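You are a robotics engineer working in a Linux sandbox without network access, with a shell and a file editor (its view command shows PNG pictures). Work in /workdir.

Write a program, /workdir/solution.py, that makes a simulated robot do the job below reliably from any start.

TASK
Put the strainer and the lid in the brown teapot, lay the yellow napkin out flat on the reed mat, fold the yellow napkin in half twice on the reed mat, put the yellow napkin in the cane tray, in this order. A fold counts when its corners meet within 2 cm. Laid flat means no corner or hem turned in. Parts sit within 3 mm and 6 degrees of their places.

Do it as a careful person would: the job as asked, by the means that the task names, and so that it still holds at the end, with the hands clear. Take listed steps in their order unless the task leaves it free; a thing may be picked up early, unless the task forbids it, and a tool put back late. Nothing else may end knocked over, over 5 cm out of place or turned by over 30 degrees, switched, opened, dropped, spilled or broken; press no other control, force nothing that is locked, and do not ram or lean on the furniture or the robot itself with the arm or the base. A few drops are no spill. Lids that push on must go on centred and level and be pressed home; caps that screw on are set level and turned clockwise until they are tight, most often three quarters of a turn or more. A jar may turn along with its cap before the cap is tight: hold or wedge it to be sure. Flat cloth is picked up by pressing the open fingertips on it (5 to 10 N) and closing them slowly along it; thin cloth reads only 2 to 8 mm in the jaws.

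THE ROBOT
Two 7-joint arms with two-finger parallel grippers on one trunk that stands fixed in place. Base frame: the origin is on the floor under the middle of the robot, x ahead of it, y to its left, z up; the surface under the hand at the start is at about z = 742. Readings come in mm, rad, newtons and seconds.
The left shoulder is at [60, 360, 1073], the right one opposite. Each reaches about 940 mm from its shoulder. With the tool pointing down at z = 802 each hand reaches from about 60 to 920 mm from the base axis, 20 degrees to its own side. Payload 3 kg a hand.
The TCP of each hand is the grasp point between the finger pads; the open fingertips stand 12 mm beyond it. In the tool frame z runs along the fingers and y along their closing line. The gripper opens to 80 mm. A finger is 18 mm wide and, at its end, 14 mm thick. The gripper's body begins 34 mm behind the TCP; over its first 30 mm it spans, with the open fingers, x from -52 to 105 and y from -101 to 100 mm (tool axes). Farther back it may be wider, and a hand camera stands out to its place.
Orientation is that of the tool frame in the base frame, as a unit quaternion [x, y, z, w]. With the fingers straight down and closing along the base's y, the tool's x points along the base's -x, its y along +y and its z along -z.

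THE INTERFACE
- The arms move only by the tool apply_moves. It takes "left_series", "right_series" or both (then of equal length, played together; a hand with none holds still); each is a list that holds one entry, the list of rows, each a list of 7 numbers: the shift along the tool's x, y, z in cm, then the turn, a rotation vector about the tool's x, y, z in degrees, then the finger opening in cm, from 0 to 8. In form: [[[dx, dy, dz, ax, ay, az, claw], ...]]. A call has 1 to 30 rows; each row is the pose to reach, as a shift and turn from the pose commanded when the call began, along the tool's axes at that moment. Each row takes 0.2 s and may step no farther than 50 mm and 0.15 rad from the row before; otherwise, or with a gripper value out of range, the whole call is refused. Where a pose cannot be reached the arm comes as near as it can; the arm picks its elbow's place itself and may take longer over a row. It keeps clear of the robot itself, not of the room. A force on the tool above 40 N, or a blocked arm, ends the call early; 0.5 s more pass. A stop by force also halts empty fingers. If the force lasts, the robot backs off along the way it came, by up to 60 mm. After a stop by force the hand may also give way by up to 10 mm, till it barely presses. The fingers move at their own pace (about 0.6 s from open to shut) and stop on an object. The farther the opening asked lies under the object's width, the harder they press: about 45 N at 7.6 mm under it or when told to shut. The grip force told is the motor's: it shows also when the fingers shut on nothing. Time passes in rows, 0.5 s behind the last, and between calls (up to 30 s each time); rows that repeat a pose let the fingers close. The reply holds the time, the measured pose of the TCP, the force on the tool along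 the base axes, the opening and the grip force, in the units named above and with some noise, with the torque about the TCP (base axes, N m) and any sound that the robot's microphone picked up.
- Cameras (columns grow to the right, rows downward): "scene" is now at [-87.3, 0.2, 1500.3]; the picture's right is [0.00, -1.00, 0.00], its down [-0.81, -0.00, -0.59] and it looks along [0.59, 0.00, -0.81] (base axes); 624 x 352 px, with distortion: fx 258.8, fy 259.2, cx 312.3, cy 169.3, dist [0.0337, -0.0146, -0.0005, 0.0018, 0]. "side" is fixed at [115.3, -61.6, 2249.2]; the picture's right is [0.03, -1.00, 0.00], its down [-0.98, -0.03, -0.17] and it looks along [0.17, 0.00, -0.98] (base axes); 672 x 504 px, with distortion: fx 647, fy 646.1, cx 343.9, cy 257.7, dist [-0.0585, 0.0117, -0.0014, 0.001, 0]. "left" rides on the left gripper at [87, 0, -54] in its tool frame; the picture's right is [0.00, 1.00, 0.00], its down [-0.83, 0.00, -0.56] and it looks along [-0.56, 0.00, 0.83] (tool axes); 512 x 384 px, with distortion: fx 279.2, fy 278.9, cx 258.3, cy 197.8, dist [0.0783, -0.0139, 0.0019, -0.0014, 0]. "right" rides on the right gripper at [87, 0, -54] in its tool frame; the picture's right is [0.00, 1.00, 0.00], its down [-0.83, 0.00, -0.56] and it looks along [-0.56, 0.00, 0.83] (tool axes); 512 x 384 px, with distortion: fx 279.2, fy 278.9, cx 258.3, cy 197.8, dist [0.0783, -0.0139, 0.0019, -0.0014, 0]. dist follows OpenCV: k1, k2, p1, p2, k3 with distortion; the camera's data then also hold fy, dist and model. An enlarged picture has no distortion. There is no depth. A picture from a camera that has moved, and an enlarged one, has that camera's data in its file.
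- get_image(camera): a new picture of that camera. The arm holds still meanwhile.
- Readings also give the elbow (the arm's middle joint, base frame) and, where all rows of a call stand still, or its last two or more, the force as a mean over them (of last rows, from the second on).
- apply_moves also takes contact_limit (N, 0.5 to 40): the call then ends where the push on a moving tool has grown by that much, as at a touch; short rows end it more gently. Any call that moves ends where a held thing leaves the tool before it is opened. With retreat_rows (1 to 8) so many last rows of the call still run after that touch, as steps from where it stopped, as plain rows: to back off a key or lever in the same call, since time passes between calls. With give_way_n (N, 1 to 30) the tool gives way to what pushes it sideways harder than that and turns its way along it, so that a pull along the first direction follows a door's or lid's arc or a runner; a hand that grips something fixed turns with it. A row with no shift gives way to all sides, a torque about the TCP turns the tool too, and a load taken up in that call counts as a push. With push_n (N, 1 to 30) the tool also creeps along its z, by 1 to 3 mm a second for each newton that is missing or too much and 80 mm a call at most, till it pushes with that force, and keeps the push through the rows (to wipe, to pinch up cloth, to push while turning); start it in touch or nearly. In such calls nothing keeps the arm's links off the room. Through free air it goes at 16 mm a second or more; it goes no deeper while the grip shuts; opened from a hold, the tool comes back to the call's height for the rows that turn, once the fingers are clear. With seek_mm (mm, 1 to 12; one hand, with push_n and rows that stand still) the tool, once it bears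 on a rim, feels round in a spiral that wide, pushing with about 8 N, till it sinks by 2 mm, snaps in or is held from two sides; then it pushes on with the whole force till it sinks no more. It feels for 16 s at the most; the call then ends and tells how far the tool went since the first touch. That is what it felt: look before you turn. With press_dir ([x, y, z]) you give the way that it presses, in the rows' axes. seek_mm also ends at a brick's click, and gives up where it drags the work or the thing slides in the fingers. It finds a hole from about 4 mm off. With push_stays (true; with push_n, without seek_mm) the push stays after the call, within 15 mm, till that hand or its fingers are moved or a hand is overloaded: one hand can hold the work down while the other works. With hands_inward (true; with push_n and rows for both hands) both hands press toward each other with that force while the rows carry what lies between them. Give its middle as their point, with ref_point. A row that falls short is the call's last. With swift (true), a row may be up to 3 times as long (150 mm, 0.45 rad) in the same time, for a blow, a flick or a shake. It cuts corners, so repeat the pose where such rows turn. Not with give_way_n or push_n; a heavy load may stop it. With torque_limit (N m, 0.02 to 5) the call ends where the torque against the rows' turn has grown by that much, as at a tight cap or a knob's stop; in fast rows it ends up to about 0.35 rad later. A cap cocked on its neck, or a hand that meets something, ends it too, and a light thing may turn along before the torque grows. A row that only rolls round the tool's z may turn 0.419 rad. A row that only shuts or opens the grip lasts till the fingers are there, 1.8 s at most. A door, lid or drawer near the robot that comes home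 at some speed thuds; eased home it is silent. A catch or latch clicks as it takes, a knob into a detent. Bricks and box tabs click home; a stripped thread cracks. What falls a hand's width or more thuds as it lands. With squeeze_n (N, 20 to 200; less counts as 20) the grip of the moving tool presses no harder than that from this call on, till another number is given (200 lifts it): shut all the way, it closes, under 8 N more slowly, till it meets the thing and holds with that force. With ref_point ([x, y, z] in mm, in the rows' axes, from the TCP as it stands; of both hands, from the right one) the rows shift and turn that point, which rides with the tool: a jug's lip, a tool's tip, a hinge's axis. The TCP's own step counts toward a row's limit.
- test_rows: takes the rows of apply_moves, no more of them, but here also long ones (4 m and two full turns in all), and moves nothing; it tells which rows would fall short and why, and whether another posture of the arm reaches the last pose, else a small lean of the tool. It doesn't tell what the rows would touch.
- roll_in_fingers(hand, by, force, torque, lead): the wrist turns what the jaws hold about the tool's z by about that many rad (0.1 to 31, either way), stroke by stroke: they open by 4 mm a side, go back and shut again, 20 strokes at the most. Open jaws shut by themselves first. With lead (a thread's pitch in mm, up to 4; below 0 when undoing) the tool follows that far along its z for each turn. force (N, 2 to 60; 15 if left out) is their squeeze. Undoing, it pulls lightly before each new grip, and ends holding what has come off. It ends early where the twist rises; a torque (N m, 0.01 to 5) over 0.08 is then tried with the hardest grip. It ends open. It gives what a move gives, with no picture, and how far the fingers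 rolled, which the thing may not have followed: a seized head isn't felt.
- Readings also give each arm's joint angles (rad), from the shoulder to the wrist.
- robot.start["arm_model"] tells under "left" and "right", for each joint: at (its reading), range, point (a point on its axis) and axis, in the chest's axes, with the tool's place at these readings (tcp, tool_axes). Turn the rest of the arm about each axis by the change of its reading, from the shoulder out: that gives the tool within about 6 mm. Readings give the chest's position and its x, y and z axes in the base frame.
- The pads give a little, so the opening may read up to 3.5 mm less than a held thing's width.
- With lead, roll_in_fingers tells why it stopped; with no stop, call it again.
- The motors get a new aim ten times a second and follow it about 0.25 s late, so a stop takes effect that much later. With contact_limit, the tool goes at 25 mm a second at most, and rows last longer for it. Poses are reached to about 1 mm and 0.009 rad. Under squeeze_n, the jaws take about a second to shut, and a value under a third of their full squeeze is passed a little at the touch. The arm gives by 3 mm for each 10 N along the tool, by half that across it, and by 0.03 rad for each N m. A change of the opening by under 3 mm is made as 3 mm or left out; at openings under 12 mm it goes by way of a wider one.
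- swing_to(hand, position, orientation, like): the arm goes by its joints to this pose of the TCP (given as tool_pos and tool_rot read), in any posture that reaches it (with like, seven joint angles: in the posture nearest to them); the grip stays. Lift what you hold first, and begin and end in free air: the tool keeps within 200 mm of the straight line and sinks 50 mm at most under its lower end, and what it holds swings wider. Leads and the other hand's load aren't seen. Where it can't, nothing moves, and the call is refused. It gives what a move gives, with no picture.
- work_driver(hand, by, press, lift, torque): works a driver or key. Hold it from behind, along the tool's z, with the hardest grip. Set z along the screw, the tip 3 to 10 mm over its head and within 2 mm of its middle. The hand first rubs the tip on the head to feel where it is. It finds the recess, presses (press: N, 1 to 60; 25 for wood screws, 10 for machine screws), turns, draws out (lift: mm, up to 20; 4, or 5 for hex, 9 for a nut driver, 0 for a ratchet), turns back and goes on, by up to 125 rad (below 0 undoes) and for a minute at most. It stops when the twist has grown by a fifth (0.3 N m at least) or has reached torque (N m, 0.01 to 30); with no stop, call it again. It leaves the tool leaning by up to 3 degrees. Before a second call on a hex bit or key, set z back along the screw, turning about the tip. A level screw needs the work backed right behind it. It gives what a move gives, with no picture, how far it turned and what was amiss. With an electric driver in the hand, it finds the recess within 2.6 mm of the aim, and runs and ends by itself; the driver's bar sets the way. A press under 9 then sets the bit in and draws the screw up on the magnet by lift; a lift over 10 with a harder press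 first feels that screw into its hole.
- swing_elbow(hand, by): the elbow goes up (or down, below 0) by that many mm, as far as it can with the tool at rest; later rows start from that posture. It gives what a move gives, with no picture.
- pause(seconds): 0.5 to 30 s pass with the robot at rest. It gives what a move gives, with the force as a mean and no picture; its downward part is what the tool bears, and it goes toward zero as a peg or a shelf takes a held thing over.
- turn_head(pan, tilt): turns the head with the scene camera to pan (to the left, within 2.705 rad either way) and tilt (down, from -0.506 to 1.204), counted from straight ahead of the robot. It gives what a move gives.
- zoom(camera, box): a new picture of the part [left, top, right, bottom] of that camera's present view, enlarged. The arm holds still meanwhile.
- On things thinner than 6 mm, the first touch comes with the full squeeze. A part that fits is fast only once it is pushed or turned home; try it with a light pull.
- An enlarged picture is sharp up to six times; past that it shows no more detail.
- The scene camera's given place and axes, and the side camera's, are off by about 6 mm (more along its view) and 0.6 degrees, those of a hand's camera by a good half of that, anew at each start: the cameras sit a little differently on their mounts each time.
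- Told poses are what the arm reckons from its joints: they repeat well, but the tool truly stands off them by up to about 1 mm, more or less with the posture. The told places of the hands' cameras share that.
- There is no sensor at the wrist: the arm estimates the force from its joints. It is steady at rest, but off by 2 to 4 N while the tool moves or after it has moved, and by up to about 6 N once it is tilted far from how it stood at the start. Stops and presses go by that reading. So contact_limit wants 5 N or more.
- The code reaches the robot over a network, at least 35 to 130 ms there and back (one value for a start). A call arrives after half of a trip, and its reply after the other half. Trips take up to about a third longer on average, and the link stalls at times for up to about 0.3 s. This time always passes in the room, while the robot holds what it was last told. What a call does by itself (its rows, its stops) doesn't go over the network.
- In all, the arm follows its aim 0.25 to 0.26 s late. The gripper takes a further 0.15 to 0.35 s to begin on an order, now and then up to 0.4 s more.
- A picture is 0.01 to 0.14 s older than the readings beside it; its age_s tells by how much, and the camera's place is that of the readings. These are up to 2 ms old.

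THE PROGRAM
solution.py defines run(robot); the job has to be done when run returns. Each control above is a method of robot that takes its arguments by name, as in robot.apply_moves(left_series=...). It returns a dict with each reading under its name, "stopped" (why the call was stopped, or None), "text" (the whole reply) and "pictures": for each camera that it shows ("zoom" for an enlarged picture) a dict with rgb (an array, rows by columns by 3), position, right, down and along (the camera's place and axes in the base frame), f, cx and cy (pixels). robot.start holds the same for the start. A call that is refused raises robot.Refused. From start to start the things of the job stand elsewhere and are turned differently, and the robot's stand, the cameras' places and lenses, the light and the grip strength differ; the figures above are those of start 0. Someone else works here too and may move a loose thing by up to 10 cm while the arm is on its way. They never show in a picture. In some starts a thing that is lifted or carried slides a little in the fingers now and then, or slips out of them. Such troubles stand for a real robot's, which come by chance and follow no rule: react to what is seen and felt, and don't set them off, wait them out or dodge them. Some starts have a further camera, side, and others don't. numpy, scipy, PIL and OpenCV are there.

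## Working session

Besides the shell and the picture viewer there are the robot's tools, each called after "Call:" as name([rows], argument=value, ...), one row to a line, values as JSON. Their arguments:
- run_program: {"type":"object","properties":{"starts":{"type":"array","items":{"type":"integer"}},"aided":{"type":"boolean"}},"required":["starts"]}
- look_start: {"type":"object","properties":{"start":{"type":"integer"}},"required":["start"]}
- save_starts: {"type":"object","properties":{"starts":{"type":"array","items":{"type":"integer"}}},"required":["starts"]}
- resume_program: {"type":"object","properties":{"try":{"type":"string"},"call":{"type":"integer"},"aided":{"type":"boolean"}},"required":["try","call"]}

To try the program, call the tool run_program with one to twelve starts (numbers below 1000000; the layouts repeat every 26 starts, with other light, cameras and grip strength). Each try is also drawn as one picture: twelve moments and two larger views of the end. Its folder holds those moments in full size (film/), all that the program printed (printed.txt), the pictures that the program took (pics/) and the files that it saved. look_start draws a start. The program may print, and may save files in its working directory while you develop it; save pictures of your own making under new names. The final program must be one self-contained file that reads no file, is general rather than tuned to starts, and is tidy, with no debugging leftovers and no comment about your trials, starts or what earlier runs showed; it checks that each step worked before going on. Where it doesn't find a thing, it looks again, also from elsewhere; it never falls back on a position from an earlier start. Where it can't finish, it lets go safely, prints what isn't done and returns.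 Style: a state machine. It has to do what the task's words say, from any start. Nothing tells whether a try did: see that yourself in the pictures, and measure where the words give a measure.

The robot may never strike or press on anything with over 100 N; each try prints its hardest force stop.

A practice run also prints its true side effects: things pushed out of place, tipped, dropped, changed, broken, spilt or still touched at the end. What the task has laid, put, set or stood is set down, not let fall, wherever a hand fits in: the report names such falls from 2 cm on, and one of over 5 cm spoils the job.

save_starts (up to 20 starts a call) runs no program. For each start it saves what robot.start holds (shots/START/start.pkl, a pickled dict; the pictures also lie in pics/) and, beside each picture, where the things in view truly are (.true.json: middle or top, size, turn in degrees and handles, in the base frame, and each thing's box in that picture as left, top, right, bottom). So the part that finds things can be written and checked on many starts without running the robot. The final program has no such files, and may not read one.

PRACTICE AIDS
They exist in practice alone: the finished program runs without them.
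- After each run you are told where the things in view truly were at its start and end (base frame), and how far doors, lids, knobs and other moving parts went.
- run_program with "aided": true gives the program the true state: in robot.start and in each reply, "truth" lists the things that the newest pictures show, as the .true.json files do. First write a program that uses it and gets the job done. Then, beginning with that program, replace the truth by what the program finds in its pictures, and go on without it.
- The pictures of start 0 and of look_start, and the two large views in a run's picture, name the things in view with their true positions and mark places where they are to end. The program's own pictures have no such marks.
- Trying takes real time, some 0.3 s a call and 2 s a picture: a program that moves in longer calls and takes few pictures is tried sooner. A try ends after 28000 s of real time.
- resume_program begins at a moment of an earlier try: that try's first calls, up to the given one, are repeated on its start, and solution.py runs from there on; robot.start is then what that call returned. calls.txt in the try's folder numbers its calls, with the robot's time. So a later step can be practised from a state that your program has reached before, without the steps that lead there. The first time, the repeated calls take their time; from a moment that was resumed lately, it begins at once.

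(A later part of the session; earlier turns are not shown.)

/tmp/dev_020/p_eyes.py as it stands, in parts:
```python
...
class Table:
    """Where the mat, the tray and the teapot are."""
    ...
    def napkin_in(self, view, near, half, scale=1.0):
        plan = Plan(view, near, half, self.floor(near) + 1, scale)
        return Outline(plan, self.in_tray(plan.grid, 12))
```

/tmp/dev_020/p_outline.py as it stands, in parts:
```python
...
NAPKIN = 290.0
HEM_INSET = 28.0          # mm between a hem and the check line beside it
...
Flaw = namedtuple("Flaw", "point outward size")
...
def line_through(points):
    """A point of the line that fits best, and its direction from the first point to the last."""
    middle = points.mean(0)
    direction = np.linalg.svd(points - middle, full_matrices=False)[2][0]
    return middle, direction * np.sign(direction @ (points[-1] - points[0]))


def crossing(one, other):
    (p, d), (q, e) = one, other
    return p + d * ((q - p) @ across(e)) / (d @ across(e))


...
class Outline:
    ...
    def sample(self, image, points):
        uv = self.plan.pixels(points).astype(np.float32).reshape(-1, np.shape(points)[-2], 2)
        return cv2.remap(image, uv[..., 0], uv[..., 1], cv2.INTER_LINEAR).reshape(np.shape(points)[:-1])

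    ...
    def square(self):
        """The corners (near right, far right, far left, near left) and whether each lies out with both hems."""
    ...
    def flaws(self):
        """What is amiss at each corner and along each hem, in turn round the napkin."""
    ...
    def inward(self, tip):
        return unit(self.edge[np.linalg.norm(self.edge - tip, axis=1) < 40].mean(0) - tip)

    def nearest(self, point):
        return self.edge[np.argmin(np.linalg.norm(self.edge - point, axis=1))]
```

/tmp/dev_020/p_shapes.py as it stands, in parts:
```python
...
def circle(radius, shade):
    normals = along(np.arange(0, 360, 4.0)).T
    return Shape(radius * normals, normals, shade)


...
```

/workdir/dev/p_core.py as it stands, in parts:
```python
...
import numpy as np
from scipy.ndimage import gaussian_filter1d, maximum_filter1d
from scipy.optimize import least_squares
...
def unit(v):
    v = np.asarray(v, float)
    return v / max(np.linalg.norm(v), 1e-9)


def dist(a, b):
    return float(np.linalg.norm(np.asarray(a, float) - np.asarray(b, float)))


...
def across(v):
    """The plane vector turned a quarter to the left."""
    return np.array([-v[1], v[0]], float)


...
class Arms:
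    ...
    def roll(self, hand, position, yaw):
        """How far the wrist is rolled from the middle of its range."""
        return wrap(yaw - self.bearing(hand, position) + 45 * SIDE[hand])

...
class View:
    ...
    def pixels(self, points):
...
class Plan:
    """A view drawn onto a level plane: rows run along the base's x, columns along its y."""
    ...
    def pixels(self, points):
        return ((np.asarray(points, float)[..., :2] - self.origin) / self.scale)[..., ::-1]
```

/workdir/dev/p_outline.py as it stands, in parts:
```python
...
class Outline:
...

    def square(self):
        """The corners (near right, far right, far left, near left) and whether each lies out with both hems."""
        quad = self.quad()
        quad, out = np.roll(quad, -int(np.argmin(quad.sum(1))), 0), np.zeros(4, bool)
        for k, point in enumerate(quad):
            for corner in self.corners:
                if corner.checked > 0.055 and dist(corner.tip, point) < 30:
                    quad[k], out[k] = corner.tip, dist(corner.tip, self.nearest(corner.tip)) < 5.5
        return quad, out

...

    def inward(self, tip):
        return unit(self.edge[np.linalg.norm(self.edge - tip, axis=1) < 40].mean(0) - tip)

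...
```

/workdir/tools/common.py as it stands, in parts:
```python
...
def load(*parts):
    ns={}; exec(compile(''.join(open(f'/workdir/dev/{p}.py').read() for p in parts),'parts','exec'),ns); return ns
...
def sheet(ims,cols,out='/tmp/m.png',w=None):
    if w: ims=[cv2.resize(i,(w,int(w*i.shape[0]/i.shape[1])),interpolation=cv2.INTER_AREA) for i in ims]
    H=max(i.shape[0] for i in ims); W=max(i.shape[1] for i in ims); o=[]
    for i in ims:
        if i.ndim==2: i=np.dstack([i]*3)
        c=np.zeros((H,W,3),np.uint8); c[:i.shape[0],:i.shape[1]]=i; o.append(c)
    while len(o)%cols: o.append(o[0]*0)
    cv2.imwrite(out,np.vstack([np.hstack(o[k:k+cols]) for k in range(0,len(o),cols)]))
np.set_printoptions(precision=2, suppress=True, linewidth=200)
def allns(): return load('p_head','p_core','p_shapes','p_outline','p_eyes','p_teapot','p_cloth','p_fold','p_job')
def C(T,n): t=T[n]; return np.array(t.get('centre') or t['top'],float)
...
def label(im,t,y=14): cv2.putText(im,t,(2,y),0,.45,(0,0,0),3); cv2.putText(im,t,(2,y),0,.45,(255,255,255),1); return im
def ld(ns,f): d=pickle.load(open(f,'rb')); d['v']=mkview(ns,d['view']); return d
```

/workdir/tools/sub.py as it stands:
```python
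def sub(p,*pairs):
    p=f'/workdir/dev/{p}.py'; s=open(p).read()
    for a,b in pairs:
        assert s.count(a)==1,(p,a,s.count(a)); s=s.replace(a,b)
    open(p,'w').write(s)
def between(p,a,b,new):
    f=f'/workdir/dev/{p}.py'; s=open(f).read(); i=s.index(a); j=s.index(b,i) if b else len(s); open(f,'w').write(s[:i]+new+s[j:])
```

View /tmp/m.png

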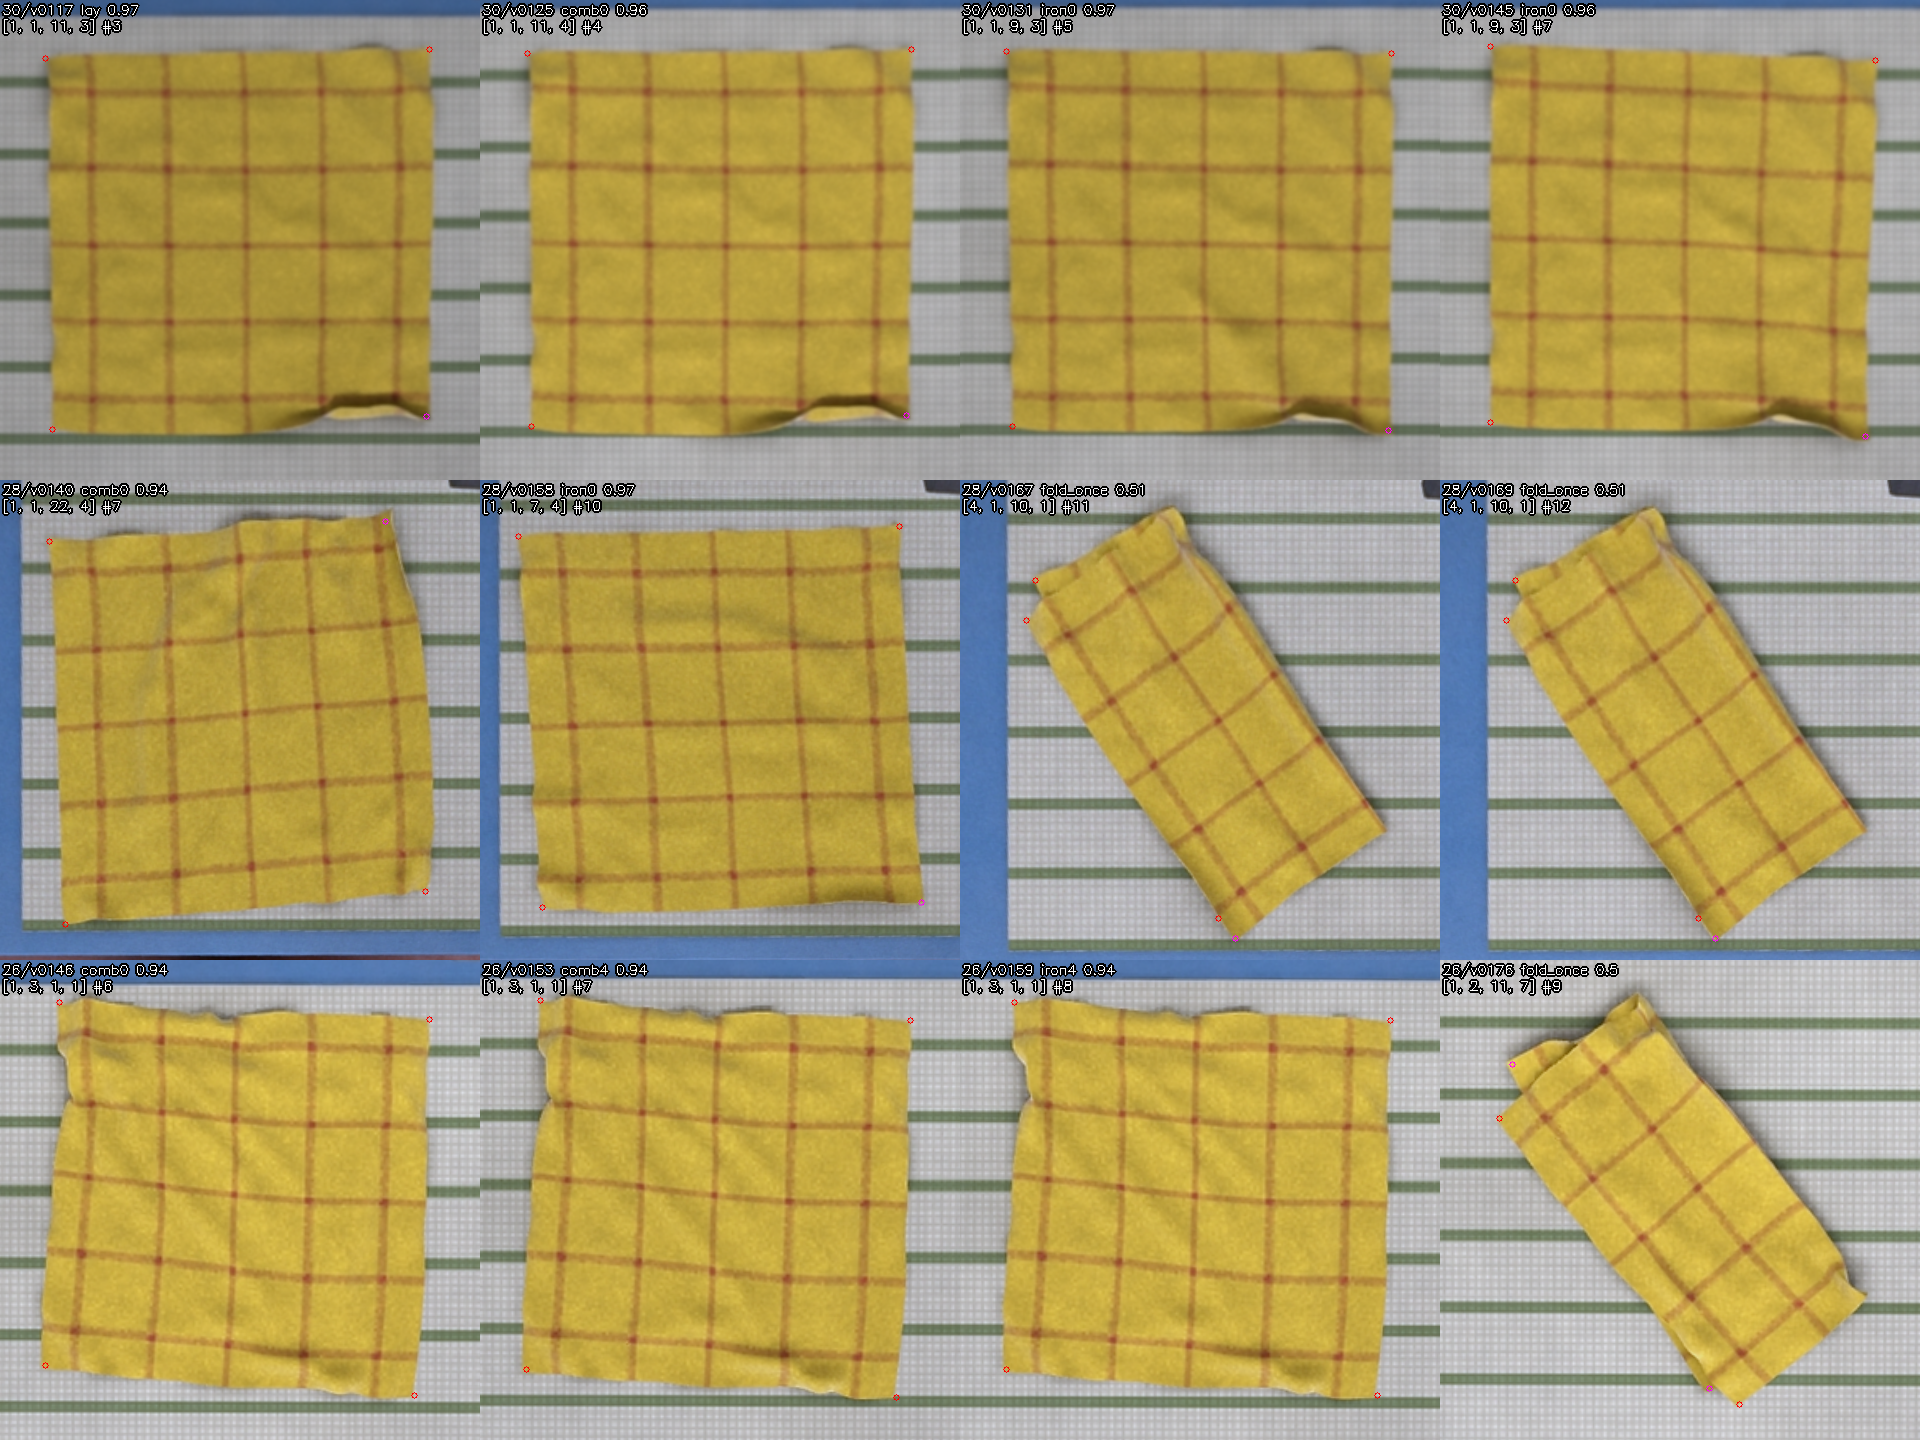

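```bash
cd /workdir; cat > tools/corn2.py <<'E'
import sys; sys.path.insert(0,'/workdir/tools')
from common import *
ns=allns(); globals().update(ns)
def outline(d):
    t=Table.__new__(Table); t.mat,t.tray,t.tray_yaw,t.pot=d['mat'],d['tray'],d['tray_yaw'],d['pot']
    return t.napkin_in(d['v'],d['c'],280)
if __name__=='__main__':
    rec=[]
    for f in sorted(sum((glob.glob(f'/workdir/runs/{r}*/v*napkin.pkl') for r in sys.argv[1:]),[])):
        d=ld(ns,f); T=d['truth']['yellow napkin']
        if T['lies_open']<0.84: continue
        o=outline(d)
        if o.area<0.84*290**2: continue
        Cn=np.array(T['own_corners']); quad,out=o.square(); fl=o.flaws()
        for k,p in enumerate(quad):
            c=Cn[np.argmin(np.linalg.norm(Cn[:,:2]-p,axis=1))]
            cs=[x for x in o.corners if dist(x.tip,p)<30]
            x=min(cs,key=lambda x:dist(x.tip,p)) if cs else None
            inset=-cv2.pointPolygonTest(o.edge.astype(np.float32),tuple(map(float,c[:2])),True)
            rec.append(dict(f=f,k=k,out=out[k],size=fl[2*k].size,dq=dist(c[:2],p),z=c[2]-742,inset=-inset,checked=x.checked if x else -1,dt=dist(x.tip,c[:2]) if x else 99,gap=dist(x.tip,o.nearest(x.tip)) if x else 99,cos=x.directions[0]@x.directions[1] if x else 9,p=p,c=c,open=T['lies_open']))
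    pickle.dump(rec,open('/tmp/rec.pkl','wb')); print(len(rec))
E
time python3 tools/corn2.py 017 018 020; python3 - <<'E'
import pickle,numpy as np
r=pickle.load(open('/tmp/rec.pkl','rb'))
A={k:np.array([x[k] for x in r]) for k in ('out','size','dq','z','inset','checked','dt','gap','cos')}
print('out',A['out'].sum(),'of',len(r))
print('out & dt>8',(A['out']&(A['dt']>8)).sum(),' notout & dt<6',(~A['out']&(A['dt']<6)).sum(), 'notout & dt<8',(~A['out']&(A['dt']<8)).sum())
for x in r:
    if (x['out'] and x['dt']>8) or (not x['out'] and x['dt']<7): print(x['f'][14:36],x['k'],x['out'],*[f"{k} {x[k]:.2f}" if k in('checked','cos') else f"{k} {x[k]:.0f}" for k in('size','dt','z','inset','checked','gap','cos')])
E
```

```text
1068
out 764 of 1068
out & dt>8 48  notout & dt<6 180 notout & dt<8 195
018_start1/v0110_sprea 3 False size 22 dt 3 z 2 inset -2 checked 0.02 gap 5 cos 0.18
018_start11/v0142_spre 2 False size 34 dt 3 z 1 inset -3 checked 0.00 gap 0 cos -0.55
018_start11/v0151_look 1 False size 21 dt 3 z 6 inset -0 checked 0.02 gap 2 cos 0.02
018_start11/v0158_look 1 False size 22 dt 1 z 4 inset -0 checked 0.03 gap 1 cos -0.24
018_start11/v0164_look 1 False size 22 dt 1 z 4 inset -1 checked 0.03 gap 0 cos -0.23
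018_start11/v0172_look 1 False size 21 dt 1 z 6 inset -0 checked 0.05 gap 1 cos -0.17
018_start11/v0178_look 1 False size 20 dt 1 z 5 inset 0 checked 0.05 gap 0 cos -0.18
018_start14/v0112_spre 0 False size 16 dt 2 z 17 inset -0 checked 0.00 gap 1 cos 0.06
018_start14/v0112_spre 3 False size 27 dt 4 z 8 inset -1 checked 0.00 gap 0 cos -0.36
018_start14/v0118_look 0 False size 20 dt 3 z 16 inset -1 checked 0.00 gap 1 cos 0.06
018_start14/v0124_look 0 False size 18 dt 2 z 9 inset -1 checked 0.05 gap 1 cos 0.13
018_start14/v0131_look 0 False size 16 dt 1 z 14 inset 0 checked 0.00 gap 1 cos 0.14
018_start14/v0133_look 0 False size 16 dt 0 z 14 inset 1 checked 0.00 gap 1 cos 0.14
018_start2/v0203_sprea 0 False size 43 dt 2 z 1 inset -2 checked 0.00 gap 0 cos -0.85
018_start25/v0131_look 3 False size 20 dt 3 z 1 inset -3 checked 0.00 gap 0 cos -0.38
018_start4/v0129_sprea 2 True size -0 dt 12 z 11 inset 1 checked 0.07 gap 5 cos 0.23
018_start4/v0129_sprea 3 False size 29 dt 3 z 1 inset -3 checked 0.00 gap 2 cos -0.02
018_start5/v0109_sprea 1 False size 30 dt 4 z 1 inset -3 checked 0.11 gap 6 cos 0.26
018_start5/v0109_sprea 3 False size 32 dt 3 z 7 inset -1 checked 0.00 gap 0 cos -0.40
018_start5/v0111_look_ 1 False size 30 dt 4 z 1 inset -3 checked 0.11 gap 6 cos 0.25
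018_start5/v0111_look_ 3 False size 31 dt 3 z 7 inset -0 checked 0.00 gap 0 cos -0.39
018_start5/v0119_look_ 3 False size 26 dt 2 z 8 inset -0 checked 0.00 gap 0 cos -0.37
018_start5/v0170_sprea 1 False size 16 dt 3 z 1 inset -3 checked 0.11 gap 6 cos 0.33
018_start5/v0170_sprea 2 False size 27 dt 4 z 2 inset -4 checked 0.00 gap 0 cos -0.57
018_start5/v0172_look_ 1 False size 15 dt 3 z 1 inset -3 checked 0.12 gap 6 cos 0.31
018_start5/v0172_look_ 2 False size 27 dt 3 z 2 inset -3 checked 0.00 gap 0 cos -0.57
018_start5/v0178_look_ 1 False size 15 dt 3 z 2 inset -3 checked 0.12 gap 6 cos 0.33
018_start5/v0178_look_ 2 False size 27 dt 2 z 4 inset -2 checked 0.00 gap 0 cos -0.38
018_start5/v0180_look_ 2 False size 27 dt 3 z 4 inset -3 checked 0.00 gap 0 cos -0.38
018_start5/v0186_look_ 1 False size 15 dt 3 z 2 inset -3 checked 0.11 gap 6 cos 0.33
018_start5/v0188_sprea 1 False size 16 dt 3 z 2 inset -3 checked 0.00 gap 0 cos 0.36
018_start5/v0203_look_ 2 False size 19 dt 6 z 1 inset -5 checked 0.00 gap 0 cos -0.42
018_start5/v0209_look_ 2 False size 19 dt 6 z 1 inset -5 checked 0.00 gap 0 cos -0.43
018_start5/v0211_look_ 2 False size 19 dt 7 z 1 inset -5 checked 0.00 gap 0 cos -0.43
018_start5/v0217_look_ 2 False size 19 dt 6 z 1 inset -5 checked 0.00 gap 0 cos -0.44
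018_start5/v0219_sprea 2 False size 19 dt 6 z 1 inset -5 checked 0.00 gap 0 cos -0.44
018_start5/v0232_sprea 1 False size 18 dt 3 z 1 inset -2 checked 0.04 gap 4 cos 0.00
018_start5/v0232_sprea 2 False size 27 dt 3 z 3 inset -3 checked 0.00 gap 0 cos -0.49
018_start5/v0234_look_ 1 False size 19 dt 3 z 1 inset -2 checked 0.03 gap 4 cos 0.02
018_start5/v0234_look_ 2 False size 27 dt 6 z 3 inset -3 checked 0.04 gap 1 cos -0.30
018_start5/v0240_look_ 1 False size 16 dt 4 z 1 inset -3 checked 0.06 gap 6 cos 0.18
018_start5/v0240_look_ 2 False size 29 dt 5 z 3 inset -3 checked 0.04 gap 0 cos -0.27
018_start5/v0242_look_ 1 False size 16 dt 4 z 1 inset -3 checked 0.05 gap 6 cos 0.16
018_start5/v0242_look_ 2 False size 29 dt 5 z 3 inset -3 checked 0.05 gap 0 cos -0.27
018_start5/v0248_look_ 1 False size 17 dt 5 z 1 inset -3 checked 0.05 gap 7 cos 0.21
018_start5/v0248_look_ 2 False size 28 dt 3 z 4 inset -3 checked 0.00 gap 0 cos -0.44
018_start5/v0250_sprea 1 False size 17 dt 5 z 1 inset -3 checked 0.06 gap 7 cos 0.21
018_start5/v0250_sprea 2 False size 28 dt 6 z 4 inset -4 checked 0.05 gap 0 cos -0.26
018_start5/v0268_sprea 2 False size 17 dt 6 z 1 inset -4 checked 0.08 gap 7 cos 0.24
018_start5/v0268_sprea 3 False size 29 dt 3 z 2 inset -1 checked 0.01 gap 0 cos -0.34
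018_start5/v0275_look_ 3 False size 25 dt 1 z 2 inset -1 checked 0.01 gap 0 cos -0.23
018_start5/v0281_look_ 2 False size 16 dt 6 z 1 inset -3 checked 0.03 gap 6 cos 0.17
018_start9/v0160_sprea 2 False size 17 dt 4 z 2 inset -3 checked 0.00 gap 0 cos -0.44
020_start26/v0133_spre 2 False size 14 dt 5 z 1 inset -3 checked 0.04 gap 3 cos -0.11
020_start26/v0215_spre 2 False size 23 dt 5 z 2 inset -2 checked 0.05 gap 5 cos 0.21
020_start26/v0223_spre 3 False size 28 dt 6 z 9 inset 6 checked 0.00 gap 0 cos -0.54
020_start28/v0133_spre 1 False size 31 dt 6 z 22 inset 4 checked 0.00 gap 0 cos -0.11
020_start28/v0140_spre 1 False size 26 dt 6 z 22 inset 4 checked 0.00 gap 0 cos -0.14
020_start28/v0145_spre 0 False size 22 dt 6 z 21 inset 2 checked 0.00 gap 0 cos -0.04
020_start28/v0152_spre 0 False size 16 dt 5 z 18 inset 2 checked 0.01 gap 1 cos 0.05
020_start30/v0117_spre 0 False size 12 dt 3 z 11 inset 1 checked 0.00 gap 2 cos 0.24
020_start30/v0125_spre 0 False size 10 dt 2 z 11 inset 1 checked 0.00 gap 1 cos -0.01
020_start30/v0131_spre 0 False size 13 dt 2 z 9 inset 2 checked 0.00 gap 0 cos 0.39
020_start30/v0139_spre 0 False size 12 dt 5 z 11 inset 2 checked 0.00 gap 2 cos 0.34
020_start30/v0145_spre 0 False size 18 dt 2 z 9 inset 2 checked 0.00 gap 0 cos 0.43
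020_start30/v0160_spre 0 False size 14 dt 2 z 13 inset 0 checked 0.00 gap 0 cos 0.25
020_start30/v0168_spre 0 False size 12 dt 3 z 13 inset 1 checked 0.00 gap 1 cos 0.25
020_start30/v0174_spre 0 False size 17 dt 2 z 9 inset 2 checked 0.00 gap 0 cos 0.42
020_start30/v0182_spre 0 False size 14 dt 1 z 10 inset 1 checked 0.00 gap 0 cos 0.37
020_start30/v0188_spre 0 False size 17 dt 2 z 9 inset 1 checked 0.00 gap 0 cos 0.43
020_start30/v0199_spre 0 False size 14 dt 2 z 10 inset 0 checked 0.00 gap 0 cos 0.36
020_start30/v0207_spre 0 False size 11 dt 4 z 11 inset 2 checked 0.00 gap 1 cos 0.31
020_start30/v0213_spre 0 False size 16 dt 2 z 9 inset 2 checked 0.00 gap 0 cos 0.42
020_start30/v0221_spre 0 False size 12 dt 2 z 10 inset 1 checked 0.00 gap 0 cos 0.36
020_start30/v0227_spre 0 False size 20 dt 1 z 8 inset 1 checked 0.00 gap 0 cos 0.45
020_start30/v0242_spre 0 False size 13 dt 2 z 9 inset 1 checked 0.00 gap 0 cos 0.36
020_start30/v0250_spre 0 False size 13 dt 5 z 10 inset 2 checked 0.00 gap 2 cos 0.34
020_start30/v0256_spre 0 False size 19 dt 1 z 9 inset 1 checked 0.00 gap 0 cos 0.45
020_start30/v0265_spre 0 False size 13 dt 1 z 9 inset 1 checked 0.00 gap 0 cos 0.39
020_start30/v0271_spre 0 False size 15 dt 1 z 9 inset 1 checked 0.00 gap 0 cos 0.39
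020_start30/v0282_spre 0 False size 14 dt 5 z 9 inset 2 checked 0.00 gap 3 cos 0.35
020_start30/v0290_spre 0 False size 12 dt 5 z 11 inset 2 checked 0.00 gap 2 cos 0.33
020_start30/v0296_spre 0 False size 21 dt 1 z 8 inset 1 checked 0.00 gap 0 cos 0.50
020_start31/v0128_spre 2 False size 16 dt 7 z 1 inset -1 checked 0.11 gap 7 cos 0.15
020_start31/v0135_spre 2 False size 16 dt 6 z 1 inset -1 checked 0.10 gap 7 cos 0.16
020_start31/v0141_spre 2 False size 15 dt 6 z 1 inset -1 checked 0.10 gap 6 cos 0.19
020_start31/v0149_spre 2 False size 15 dt 6 z 1 inset -0 checked 0.10 gap 6 cos 0.19
020_start31/v0155_spre 2 False size 15 dt 6 z 1 inset -1 checked 0.10 gap 6 cos 0.17
020_start31/v0168_spre 0 False size 16 dt 5 z 12 inset 3 checked 0.03 gap 1 cos -0.30
020_start31/v0176_spre 0 True size 3 dt 8 z 12 inset 2 checked 0.11 gap 3 cos -0.05
020_start31/v0189_spre 0 True size 3 dt 9 z 12 inset 1 checked 0.10 gap 3 cos -0.05
020_start31/v0189_spre 2 False size 15 dt 5 z 1 inset -1 checked 0.10 gap 6 cos 0.13
020_start31/v0196_spre 2 False size 16 dt 6 z 1 inset -1 checked 0.10 gap 6 cos 0.15
020_start31/v0203_spre 2 False size 16 dt 5 z 1 inset -1 checked 0.10 gap 6 cos 0.14
020_start31/v0218_spre 2 False size 16 dt 6 z 1 inset -1 checked 0.10 gap 7 cos 0.13
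020_start31/v0225_spre 2 False size 16 dt 6 z 1 inset -1 checked 0.10 gap 6 cos 0.13
020_start36/v0144_spre 0 True size -0 dt 9 z 13 inset -1 checked 0.07 gap 4 cos -0.09
020_start36/v0152_spre 0 True size -0 dt 9 z 13 inset -1 checked 0.08 gap 3 cos -0.12
020_start36/v0159_spre 0 True size -0 dt 9 z 13 inset -0 checked 0.07 gap 4 cos -0.09
020_start38/v0169_spre 0 True size 11 dt 9 z 24 inset 6 checked 0.10 gap 1 cos 0.02
020_start38/v0177_spre 0 True size -0 dt 9 z 24 inset 6 checked 0.10 gap 2 cos 0.05
020_start38/v0179_spre 0 True size -0 dt 9 z 24 inset 6 checked 0.10 gap 2 cos 0.05
020_start38/v0187_spre 0 True size -0 dt 8 z 23 inset 6 checked 0.10 gap 2 cos 0.04
020_start38/v0194_spre 0 True size -0 dt 9 z 23 inset 6 checked 0.10 gap 2 cos 0.05
020_start38/v0194_spre 2 False size 16 dt 3 z 9 inset 1 checked 0.00 gap 0 cos -0.43
020_start38/v0200_spre 0 True size -0 dt 9 z 23 inset 6 checked 0.10 gap 2 cos 0.02
020_start38/v0200_spre 2 False size 15 dt 5 z 2 inset -1 checked 0.10 gap 6 cos 0.04
020_start38/v0257_spre 0 False size 19 dt 1 z 6 inset 0 checked 0.00 gap 0 cos -0.40
020_start38/v0257_spre 1 False size 30 dt 1 z 1 inset -1 checked 0.00 gap 0 cos -0.69
020_start38/v0259_spre 0 False size 20 dt 1 z 6 inset -0 checked 0.00 gap 0 cos -0.38
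020_start38/v0259_spre 1 False size 30 dt 2 z 1 inset -1 checked 0.00 gap 0 cos -0.68
020_start38/v0267_spre 0 False size 33 dt 1 z 6 inset 0 checked 0.00 gap 0 cos -0.42
020_start38/v0267_spre 1 False size 29 dt 3 z 1 inset -2 checked 0.00 gap 0 cos -0.64
020_start38/v0275_spre 1 False size 29 dt 2 z 2 inset -1 checked 0.00 gap 0 cos -0.67
020_start38/v0295_spre 1 False size 32 dt 2 z 1 inset -1 checked 0.00 gap 0 cos -0.62
020_start38/v0303_spre 1 False size 32 dt 3 z 1 inset -2 checked 0.00 gap 0 cos -0.58
020_start38/v0305_spre 1 False size 31 dt 3 z 1 inset -2 checked 0.00 gap 0 cos -0.60
020_start38/v0313_spre 1 False size 30 dt 2 z 1 inset -1 checked 0.00 gap 0 cos -0.61
020_start42/v0107_spre 2 False size 14 dt 5 z 13 inset -1 checked 0.00 gap 2 cos 0.04
020_start42/v0107_spre 3 False size 34 dt 3 z 1 inset -3 checked 0.00 gap 0 cos -0.86
020_start42/v0114_spre 2 False size 11 dt 5 z 13 inset 1 checked 0.00 gap 2 cos 0.06
020_start42/v0114_spre 3 False size 30 dt 2 z 1 inset -2 checked 0.00 gap 0 cos -0.70
020_start42/v0120_spre 1 True size -0 dt 8 z 14 inset 4 checked 0.11 gap 4 cos 0.06
020_start42/v0120_spre 2 False size 12 dt 5 z 13 inset 1 checked 0.00 gap 2 cos 0.03
020_start42/v0120_spre 3 False size 29 dt 3 z 1 inset -3 checked 0.00 gap 0 cos -0.66
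020_start42/v0128_spre 1 True size -0 dt 8 z 14 inset 4 checked 0.11 gap 4 cos 0.08
020_start42/v0128_spre 2 False size 12 dt 4 z 13 inset -0 checked 0.00 gap 2 cos 0.07
020_start42/v0128_spre 3 False size 29 dt 1 z 1 inset -1 checked 0.00 gap 0 cos -0.59
020_start42/v0132_spre 2 False size 11 dt 4 z 13 inset -1 checked 0.00 gap 2 cos 0.05
020_start42/v0132_spre 3 False size 27 dt 3 z 1 inset -3 checked 0.00 gap 0 cos -0.65
020_start42/v0137_spre 1 True size -0 dt 9 z 14 inset 4 checked 0.11 gap 3 cos 0.09
020_start42/v0137_spre 2 False size 12 dt 4 z 13 inset -1 checked 0.00 gap 1 cos 0.04
020_start42/v0137_spre 3 False size 30 dt 3 z 1 inset -3 checked 0.00 gap 0 cos -0.72
020_start42/v0141_spre 1 True size -0 dt 8 z 14 inset 4 checked 0.10 gap 4 cos 0.09
020_start42/v0141_spre 2 False size 12 dt 4 z 13 inset -1 checked 0.00 gap 1 cos 0.03
020_start42/v0141_spre 3 False size 30 dt 2 z 1 inset -2 checked 0.00 gap 0 cos -0.72
020_start42/v0145_spre 1 True size -0 dt 9 z 14 inset 4 checked 0.11 gap 4 cos 0.09
020_start42/v0145_spre 2 False size 12 dt 4 z 13 inset -1 checked 0.00 gap 1 cos 0.03
020_start42/v0145_spre 3 False size 30 dt 3 z 1 inset -3 checked 0.00 gap 0 cos -0.74
020_start42/v0149_spre 1 True size -0 dt 9 z 14 inset 4 checked 0.11 gap 4 cos 0.10
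020_start42/v0149_spre 2 False size 12 dt 4 z 13 inset -1 checked 0.00 gap 1 cos 0.04
020_start42/v0149_spre 3 False size 27 dt 2 z 1 inset -2 checked 0.00 gap 0 cos -0.59
020_start42/v0153_spre 1 True size -0 dt 9 z 14 inset 4 checked 0.11 gap 4 cos 0.10
020_start42/v0153_spre 2 False size 12 dt 4 z 13 inset -1 checked 0.00 gap 1 cos 0.04
020_start42/v0153_spre 3 False size 27 dt 2 z 1 inset -2 checked 0.00 gap 0 cos -0.60
020_start42/v0157_spre 1 True size -0 dt 9 z 14 inset 4 checked 0.11 gap 4 cos 0.10
020_start42/v0157_spre 2 False size 11 dt 4 z 13 inset -1 checked 0.00 gap 1 cos 0.05
020_start42/v0157_spre 3 False size 27 dt 2 z 1 inset -2 checked 0.00 gap 0 cos -0.61
020_start42/v0161_spre 1 True size -0 dt 9 z 14 inset 4 checked 0.11 gap 4 cos 0.10
020_start42/v0161_spre 2 False size 11 dt 4 z 13 inset -1 checked 0.00 gap 1 cos 0.03
020_start42/v0161_spre 3 False size 27 dt 2 z 1 inset -2 checked 0.00 gap 0 cos -0.63
020_start42/v0165_spre 1 True size -0 dt 9 z 14 inset 4 checked 0.11 gap 4 cos 0.09
020_start42/v0165_spre 2 False size 12 dt 3 z 13 inset -1 checked 0.00 gap 1 cos 0.02
020_start42/v0165_spre 3 False size 27 dt 2 z 1 inset -2 checked 0.00 gap 0 cos -0.62
020_start42/v0170_spre 1 True size -0 dt 9 z 14 inset 4 checked 0.11 gap 4 cos 0.10
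020_start42/v0170_spre 2 False size 12 dt 3 z 13 inset -1 checked 0.00 gap 1 cos 0.03
020_start42/v0170_spre 3 False size 27 dt 2 z 1 inset -2 checked 0.00 gap 0 cos -0.62
020_start42/v0175_spre 1 True size -0 dt 9 z 14 inset 4 checked 0.11 gap 4 cos 0.07
020_start42/v0175_spre 2 False size 12 dt 4 z 13 inset -1 checked 0.00 gap 1 cos 0.03
020_start42/v0175_spre 3 False size 28 dt 3 z 1 inset -3 checked 0.00 gap 0 cos -0.62
020_start42/v0179_spre 1 True size -0 dt 9 z 14 inset 4 checked 0.10 gap 5 cos 0.07
020_start42/v0179_spre 2 False size 12 dt 4 z 13 inset -1 checked 0.00 gap 1 cos 0.02
020_start42/v0179_spre 3 False size 28 dt 3 z 1 inset -3 checked 0.00 gap 0 cos -0.61
020_start42/v0183_spre 1 True size -0 dt 8 z 14 inset 4 checked 0.10 gap 4 cos 0.05
020_start42/v0183_spre 2 False size 12 dt 4 z 13 inset -1 checked 0.00 gap 1 cos 0.03
020_start42/v0183_spre 3 False size 28 dt 2 z 1 inset -2 checked 0.00 gap 0 cos -0.62
020_start42/v0187_spre 1 True size -0 dt 9 z 14 inset 4 checked 0.11 gap 4 cos 0.06
020_start42/v0187_spre 2 False size 12 dt 4 z 13 inset -1 checked 0.00 gap 1 cos 0.03
020_start42/v0187_spre 3 False size 28 dt 3 z 1 inset -3 checked 0.00 gap 0 cos -0.63
020_start42/v0191_spre 1 True size -0 dt 9 z 14 inset 4 checked 0.11 gap 4 cos 0.07
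020_start42/v0191_spre 2 False size 12 dt 4 z 13 inset -1 checked 0.00 gap 1 cos 0.03
020_start42/v0191_spre 3 False size 28 dt 3 z 1 inset -2 checked 0.00 gap 0 cos -0.61
020_start42/v0195_spre 1 True size -0 dt 9 z 14 inset 4 checked 0.11 gap 4 cos 0.07
020_start42/v0195_spre 2 False size 13 dt 4 z 13 inset -1 checked 0.00 gap 1 cos 0.01
020_start42/v0195_spre 3 False size 28 dt 3 z 1 inset -3 checked 0.00 gap 0 cos -0.62
020_start42/v0199_spre 1 True size -0 dt 9 z 14 inset 3 checked 0.11 gap 5 cos 0.07
020_start42/v0199_spre 2 False size 13 dt 4 z 13 inset -0 checked 0.00 gap 1 cos 0.01
020_start42/v0199_spre 3 False size 28 dt 3 z 1 inset -3 checked 0.00 gap 0 cos -0.62
020_start42/v0203_spre 1 True size -0 dt 9 z 14 inset 4 checked 0.11 gap 5 cos 0.08
020_start42/v0203_spre 2 False size 12 dt 3 z 13 inset -0 checked 0.00 gap 1 cos 0.02
020_start42/v0203_spre 3 False size 28 dt 2 z 1 inset -2 checked 0.00 gap 0 cos -0.61
020_start42/v0207_spre 1 True size -0 dt 9 z 14 inset 5 checked 0.10 gap 4 cos 0.07
020_start42/v0207_spre 2 False size 13 dt 4 z 13 inset -1 checked 0.00 gap 1 cos 0.04
020_start42/v0207_spre 3 False size 28 dt 3 z 1 inset -3 checked 0.00 gap 0 cos -0.61
020_start42/v0211_spre 1 True size -0 dt 9 z 14 inset 5 checked 0.11 gap 4 cos 0.08
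020_start42/v0211_spre 2 False size 13 dt 4 z 13 inset -0 checked 0.00 gap 1 cos 0.03
020_start42/v0211_spre 3 False size 28 dt 3 z 1 inset -3 checked 0.00 gap 0 cos -0.61
020_start42/v0215_spre 1 True size -0 dt 9 z 14 inset 4 checked 0.10 gap 4 cos 0.08
020_start42/v0215_spre 2 False size 13 dt 4 z 13 inset -0 checked 0.00 gap 1 cos 0.03
020_start42/v0215_spre 3 False size 29 dt 2 z 1 inset -2 checked 0.00 gap 0 cos -0.62
020_start42/v0219_spre 1 True size -0 dt 9 z 14 inset 5 checked 0.11 gap 4 cos 0.08
020_start42/v0219_spre 2 False size 13 dt 4 z 13 inset -0 checked 0.00 gap 1 cos 0.04
020_start42/v0219_spre 3 False size 28 dt 2 z 1 inset -2 checked 0.00 gap 0 cos -0.61
020_start42/v0223_spre 1 True size -0 dt 9 z 14 inset 5 checked 0.11 gap 4 cos 0.08
020_start42/v0223_spre 2 False size 13 dt 4 z 13 inset -1 checked 0.00 gap 1 cos 0.03
020_start42/v0223_spre 3 False size 28 dt 2 z 1 inset -2 checked 0.00 gap 0 cos -0.62
020_start42/v0227_spre 1 True size -0 dt 9 z 14 inset 5 checked 0.11 gap 4 cos 0.08
020_start42/v0227_spre 2 False size 12 dt 4 z 13 inset -1 checked 0.00 gap 1 cos 0.04
020_start42/v0227_spre 3 False size 28 dt 2 z 1 inset -2 checked 0.00 gap 0 cos -0.63
020_start42/v0232_spre 1 True size -0 dt 9 z 14 inset 5 checked 0.11 gap 4 cos 0.08
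020_start42/v0232_spre 2 False size 12 dt 4 z 13 inset -1 checked 0.00 gap 1 cos 0.04
020_start42/v0232_spre 3 False size 28 dt 2 z 1 inset -2 checked 0.00 gap 0 cos -0.62
020_start42/v0236_spre 1 True size -0 dt 9 z 14 inset 5 checked 0.11 gap 4 cos 0.07
020_start42/v0236_spre 2 False size 13 dt 4 z 13 inset -1 checked 0.00 gap 1 cos 0.03
020_start42/v0236_spre 3 False size 28 dt 2 z 1 inset -2 checked 0.00 gap 0 cos -0.62
020_start42/v0240_spre 1 True size -0 dt 9 z 14 inset 4 checked 0.11 gap 4 cos 0.08
020_start42/v0240_spre 2 False size 13 dt 4 z 13 inset -0 checked 0.00 gap 1 cos 0.03
020_start42/v0240_spre 3 False size 28 dt 1 z 1 inset -1 checked 0.00 gap 0 cos -0.62
020_start42/v0244_spre 1 True size -0 dt 9 z 14 inset 5 checked 0.10 gap 4 cos 0.07
020_start42/v0244_spre 2 False size 13 dt 4 z 13 inset -1 checked 0.00 gap 1 cos 0.03
020_start42/v0244_spre 3 False size 28 dt 2 z 1 inset -2 checked 0.00 gap 0 cos -0.62
020_start42/v0248_spre 1 True size -0 dt 9 z 14 inset 5 checked 0.11 gap 4 cos 0.08
020_start42/v0248_spre 2 False size 13 dt 4 z 13 inset -1 checked 0.00 gap 1 cos 0.03
020_start42/v0248_spre 3 False size 28 dt 2 z 1 inset -2 checked 0.00 gap 0 cos -0.63
020_start42/v0252_spre 1 True size -0 dt 9 z 14 inset 5 checked 0.11 gap 4 cos 0.07
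020_start42/v0252_spre 2 False size 13 dt 4 z 13 inset -1 checked 0.00 gap 1 cos 0.02
020_start42/v0252_spre 3 False size 28 dt 3 z 1 inset -2 checked 0.00 gap 0 cos -0.64
020_start42/v0256_spre 1 True size -0 dt 9 z 14 inset 5 checked 0.10 gap 4 cos 0.08
020_start42/v0256_spre 2 False size 12 dt 4 z 13 inset 0 checked 0.00 gap 1 cos 0.03
020_start42/v0256_spre 3 False size 28 dt 2 z 1 inset -2 checked 0.00 gap 0 cos -0.62
020_start42/v0260_spre 1 True size -0 dt 9 z 14 inset 5 checked 0.11 gap 4 cos 0.08
020_start42/v0260_spre 2 False size 13 dt 4 z 13 inset -0 checked 0.00 gap 1 cos 0.03
020_start42/v0260_spre 3 False size 28 dt 2 z 1 inset -2 checked 0.00 gap 0 cos -0.63
020_start42/v0264_spre 1 True size -0 dt 9 z 14 inset 4 checked 0.11 gap 4 cos 0.08
020_start42/v0264_spre 2 False size 12 dt 4 z 13 inset -0 checked 0.00 gap 1 cos 0.03
020_start42/v0264_spre 3 False size 29 dt 2 z 1 inset -2 checked 0.00 gap 0 cos -0.62
020_start42/v0268_spre 1 True size -0 dt 10 z 14 inset 5 checked 0.11 gap 4 cos 0.09
020_start42/v0268_spre 2 False size 13 dt 4 z 13 inset -0 checked 0.00 gap 1 cos 0.04
020_start42/v0268_spre 3 False size 29 dt 2 z 1 inset -2 checked 0.00 gap 0 cos -0.62
020_start42/v0272_spre 1 True size -0 dt 9 z 14 inset 4 checked 0.11 gap 4 cos 0.08
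020_start42/v0272_spre 2 False size 13 dt 4 z 13 inset -0 checked 0.00 gap 1 cos 0.02
020_start42/v0272_spre 3 False size 29 dt 2 z 1 inset -2 checked 0.00 gap 0 cos -0.63
020_start45/v0214_spre 0 False size 32 dt 6 z 2 inset -2 checked 0.02 gap 5 cos 0.32
020_start45/v0214_spre 2 False size 30 dt 6 z 1 inset 5 checked 0.00 gap 0 cos -0.58
020_start45/v0224_spre 2 False size 28 dt 6 z 1 inset 5 checked 0.00 gap 0 cos -0.63
020_start45/v0231_spre 0 False size 17 dt 5 z 1 inset -1 checked 0.05 gap 4 cos 0.24
020_start45/v0231_spre 2 False size 27 dt 6 z 1 inset 5 checked 0.00 gap 0 cos -0.52
020_start45/v0244_spre 0 False size 19 dt 4 z 2 inset -1 checked 0.05 gap 4 cos 0.19
020_start45/v0250_spre 2 False size 15 dt 5 z 1 inset -1 checked 0.11 gap 6 cos 0.10
real	0m16.969s
user	0m15.314s
sys	0m2.001s
```

```bash
cd /workdir; cp -r dev /tmp/dev_027; cat > /tmp/e.py <<'E'
import sys; sys.path.insert(0,'/workdir/tools')
from sub import *
sub('p_head',('gaussian_filter1d, maximum_filter1d','gaussian_filter1d, maximum_filter1d, median_filter'))
between('p_outline','    def square(self):','    def inward(self',
'''    def hem_course(self, a, b):
        """Where the hem from a to b should run, going by the check line beside it, and by how much the edge falls short."""
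        direction, steps, depths = unit(b - a), np.arange(-9.0, dist(a, b) + 9, 3), np.arange(-25.0, 60)
        probes = a + steps[:, None, None] * direction + depths[:, None] * across(direction)
        lines = median_filter(self.sample(self.lines, probes), (9, 1)) * (np.abs(depths - HEM_INSET) < 19)
        powers, weights = np.vander(steps / NAPKIN - 0.5, 4), lines.max(1).clip(0, 0.08) * 12
        fit = least_squares(lambda c: np.r_[weights * (powers @ c - depths[lines.argmax(1)]), c[:3] / 40],
                            [0, 0, 0, HEM_INSET], loss="cauchy", f_scale=2.0)
        margins = powers @ fit.x - depths[(self.sample(self.mask, probes) | (depths > 58)).argmax(1)]
        inset = np.clip(np.percentile(margins, 75), HEM_INSET - 3, HEM_INSET + 3)
        return a + steps[:, None] * direction + (powers @ fit.x - inset)[:, None] * across(direction), inset - margins

    def flaws(self):
        """What is amiss at each corner (near right, far right, far left, near left) and along the hem after it."""
        quad = self.quad()
        quad = np.roll(quad, -int(np.argmin(quad.sum(1))), 0)
        courses, shortfalls = zip(*(self.hem_course(a, b) for a, b in zip(quad, np.roll(quad, -1, 0))))
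        quad = np.array([crossing(line_through(courses[k - 1][-8:]), line_through(courses[k][:8])) for k in range(4)])
        sides = np.roll(quad, -1, 0) - quad
        lengths = np.linalg.norm(sides, axis=1)
        flaws = []
        for k, corner in enumerate(quad):
            missing = -cv2.pointPolygonTest(self.edge.astype(np.float32), corner.tolist(), True)
            bunched = 0.6 * (NAPKIN - min(lengths[k], lengths[k - 1])) + 0.1 * (NAPKIN / 2 ** 0.5 - dist(corner, self.middle))
            flaws.append(Flaw(corner, unit(corner - self.middle), max(missing - 6, bunched - 7)))
            inside = np.abs((courses[k] - corner) @ sides[k] / lengths[k] - lengths[k] / 2) < lengths[k] / 2 - 18
            worst = np.argmax(np.where(inside, gaussian_filter1d(shortfalls[k], 1.0), -np.inf))
            flaws.append(Flaw(courses[k][worst], -unit(across(sides[k])), shortfalls[k][worst] - 9))
        return flaws

''')
E
python3 /tmp/e.py; cat > tools/flaws.py <<'E'
import sys; sys.path.insert(0,'/workdir/tools')
from corn2 import *
def drawf(f,w=320,half=185):
    d=ld(ns,f); o=outline(d); T=d['truth']['yellow napkin']; pl=Plan(d['v'],o.middle,half,743,2*half/w); im=bgr(pl.rgb)
    P=lambda p:tuple(pl.pixels(p).astype(int).tolist())
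    q=o.quad()
    for a,b in zip(q,np.roll(q,-1,0)):
        for p in o.hem_course(a,b)[0][::2]: cv2.circle(im,P(p),0,(255,0,0),1)
    for p in T['own_corners']: cv2.circle(im,P(p),3,(0,0,255) if p[2]<748 else (255,0,255),1)
    im=im[::-1,::-1].copy()
    for fl in o.flaws():
        x,y=P(fl.point-25*fl.outward)
        if fl.size>-2: cv2.putText(im,f'{fl.size:.0f}',(w-x-8,w-y+5),0,.55,(0,0,200) if fl.size>0 else (0,90,0),2)
    return label(im,f"{f[14:17]} {f.split('start')[1].split('_')[0]} {d['did']} {T['lies_open']}")
if __name__=='__main__':
    fs=[]; last=None
    for f in sorted(sum((glob.glob(f'/workdir/runs/{r}*/v*napkin.pkl') for r in sys.argv[1].split(',')),[])):
        d=pickle.load(open(f,'rb')); T=d['truth']['yellow napkin']
        if T['lies_open']>=0.88 and d['did'] not in('centre',last): fs.append(f)
        last=d['did']
    print(len(fs)); sheet([drawf(f) for f in eval(f'fs[{sys.argv[2]}]')],6)
E
python3 tools/flaws.py 020 0:96:4
```

```text
85Traceback (most recent call last):
  File "/tmp/e.py", line 3, in <module>
    sub('p_head',('gaussian_filter1d, maximum_filter1d','gaussian_filter1d, maximum_filter1d, median_filter'))
    ~~~^^^^^^^^^^^^^^^^^^^^^^^^^^^^^^^^^^^^^^^^^^^^^^^^^^^^^^^^^^^^^^^^^^^^^^^^^^^^^^^^^^^^^^^^^^^^^^^^^^^^^^^
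  File "/workdir/tools/sub.py", line 4, in sub
    assert s.count(a)==1,(p,a,s.count(a)); s=s.replace(a,b)
           ^^^^^^^^^^^^^
AssertionError: ('/workdir/dev/p_head.py', 'gaussian_filter1d, maximum_filter1d', 0)
Traceback (most recent call last):
  File "/workdir/tools/flaws.py", line 21, in <module>
    print(len(fs)); sheet([drawf(f) for f in eval(f'fs[{sys.argv[2]}]')],6)
                           ~~~~~^^^
  File "/workdir/tools/flaws.py", line 8, in drawf
    for p in o.hem_course(a,b)[0][::2]: cv2.circle(im,P(p),0,(255,0,0),1)
             ^^^^^^^^^^^^
AttributeError: 'Outline' object has no attribute 'hem_course'
```

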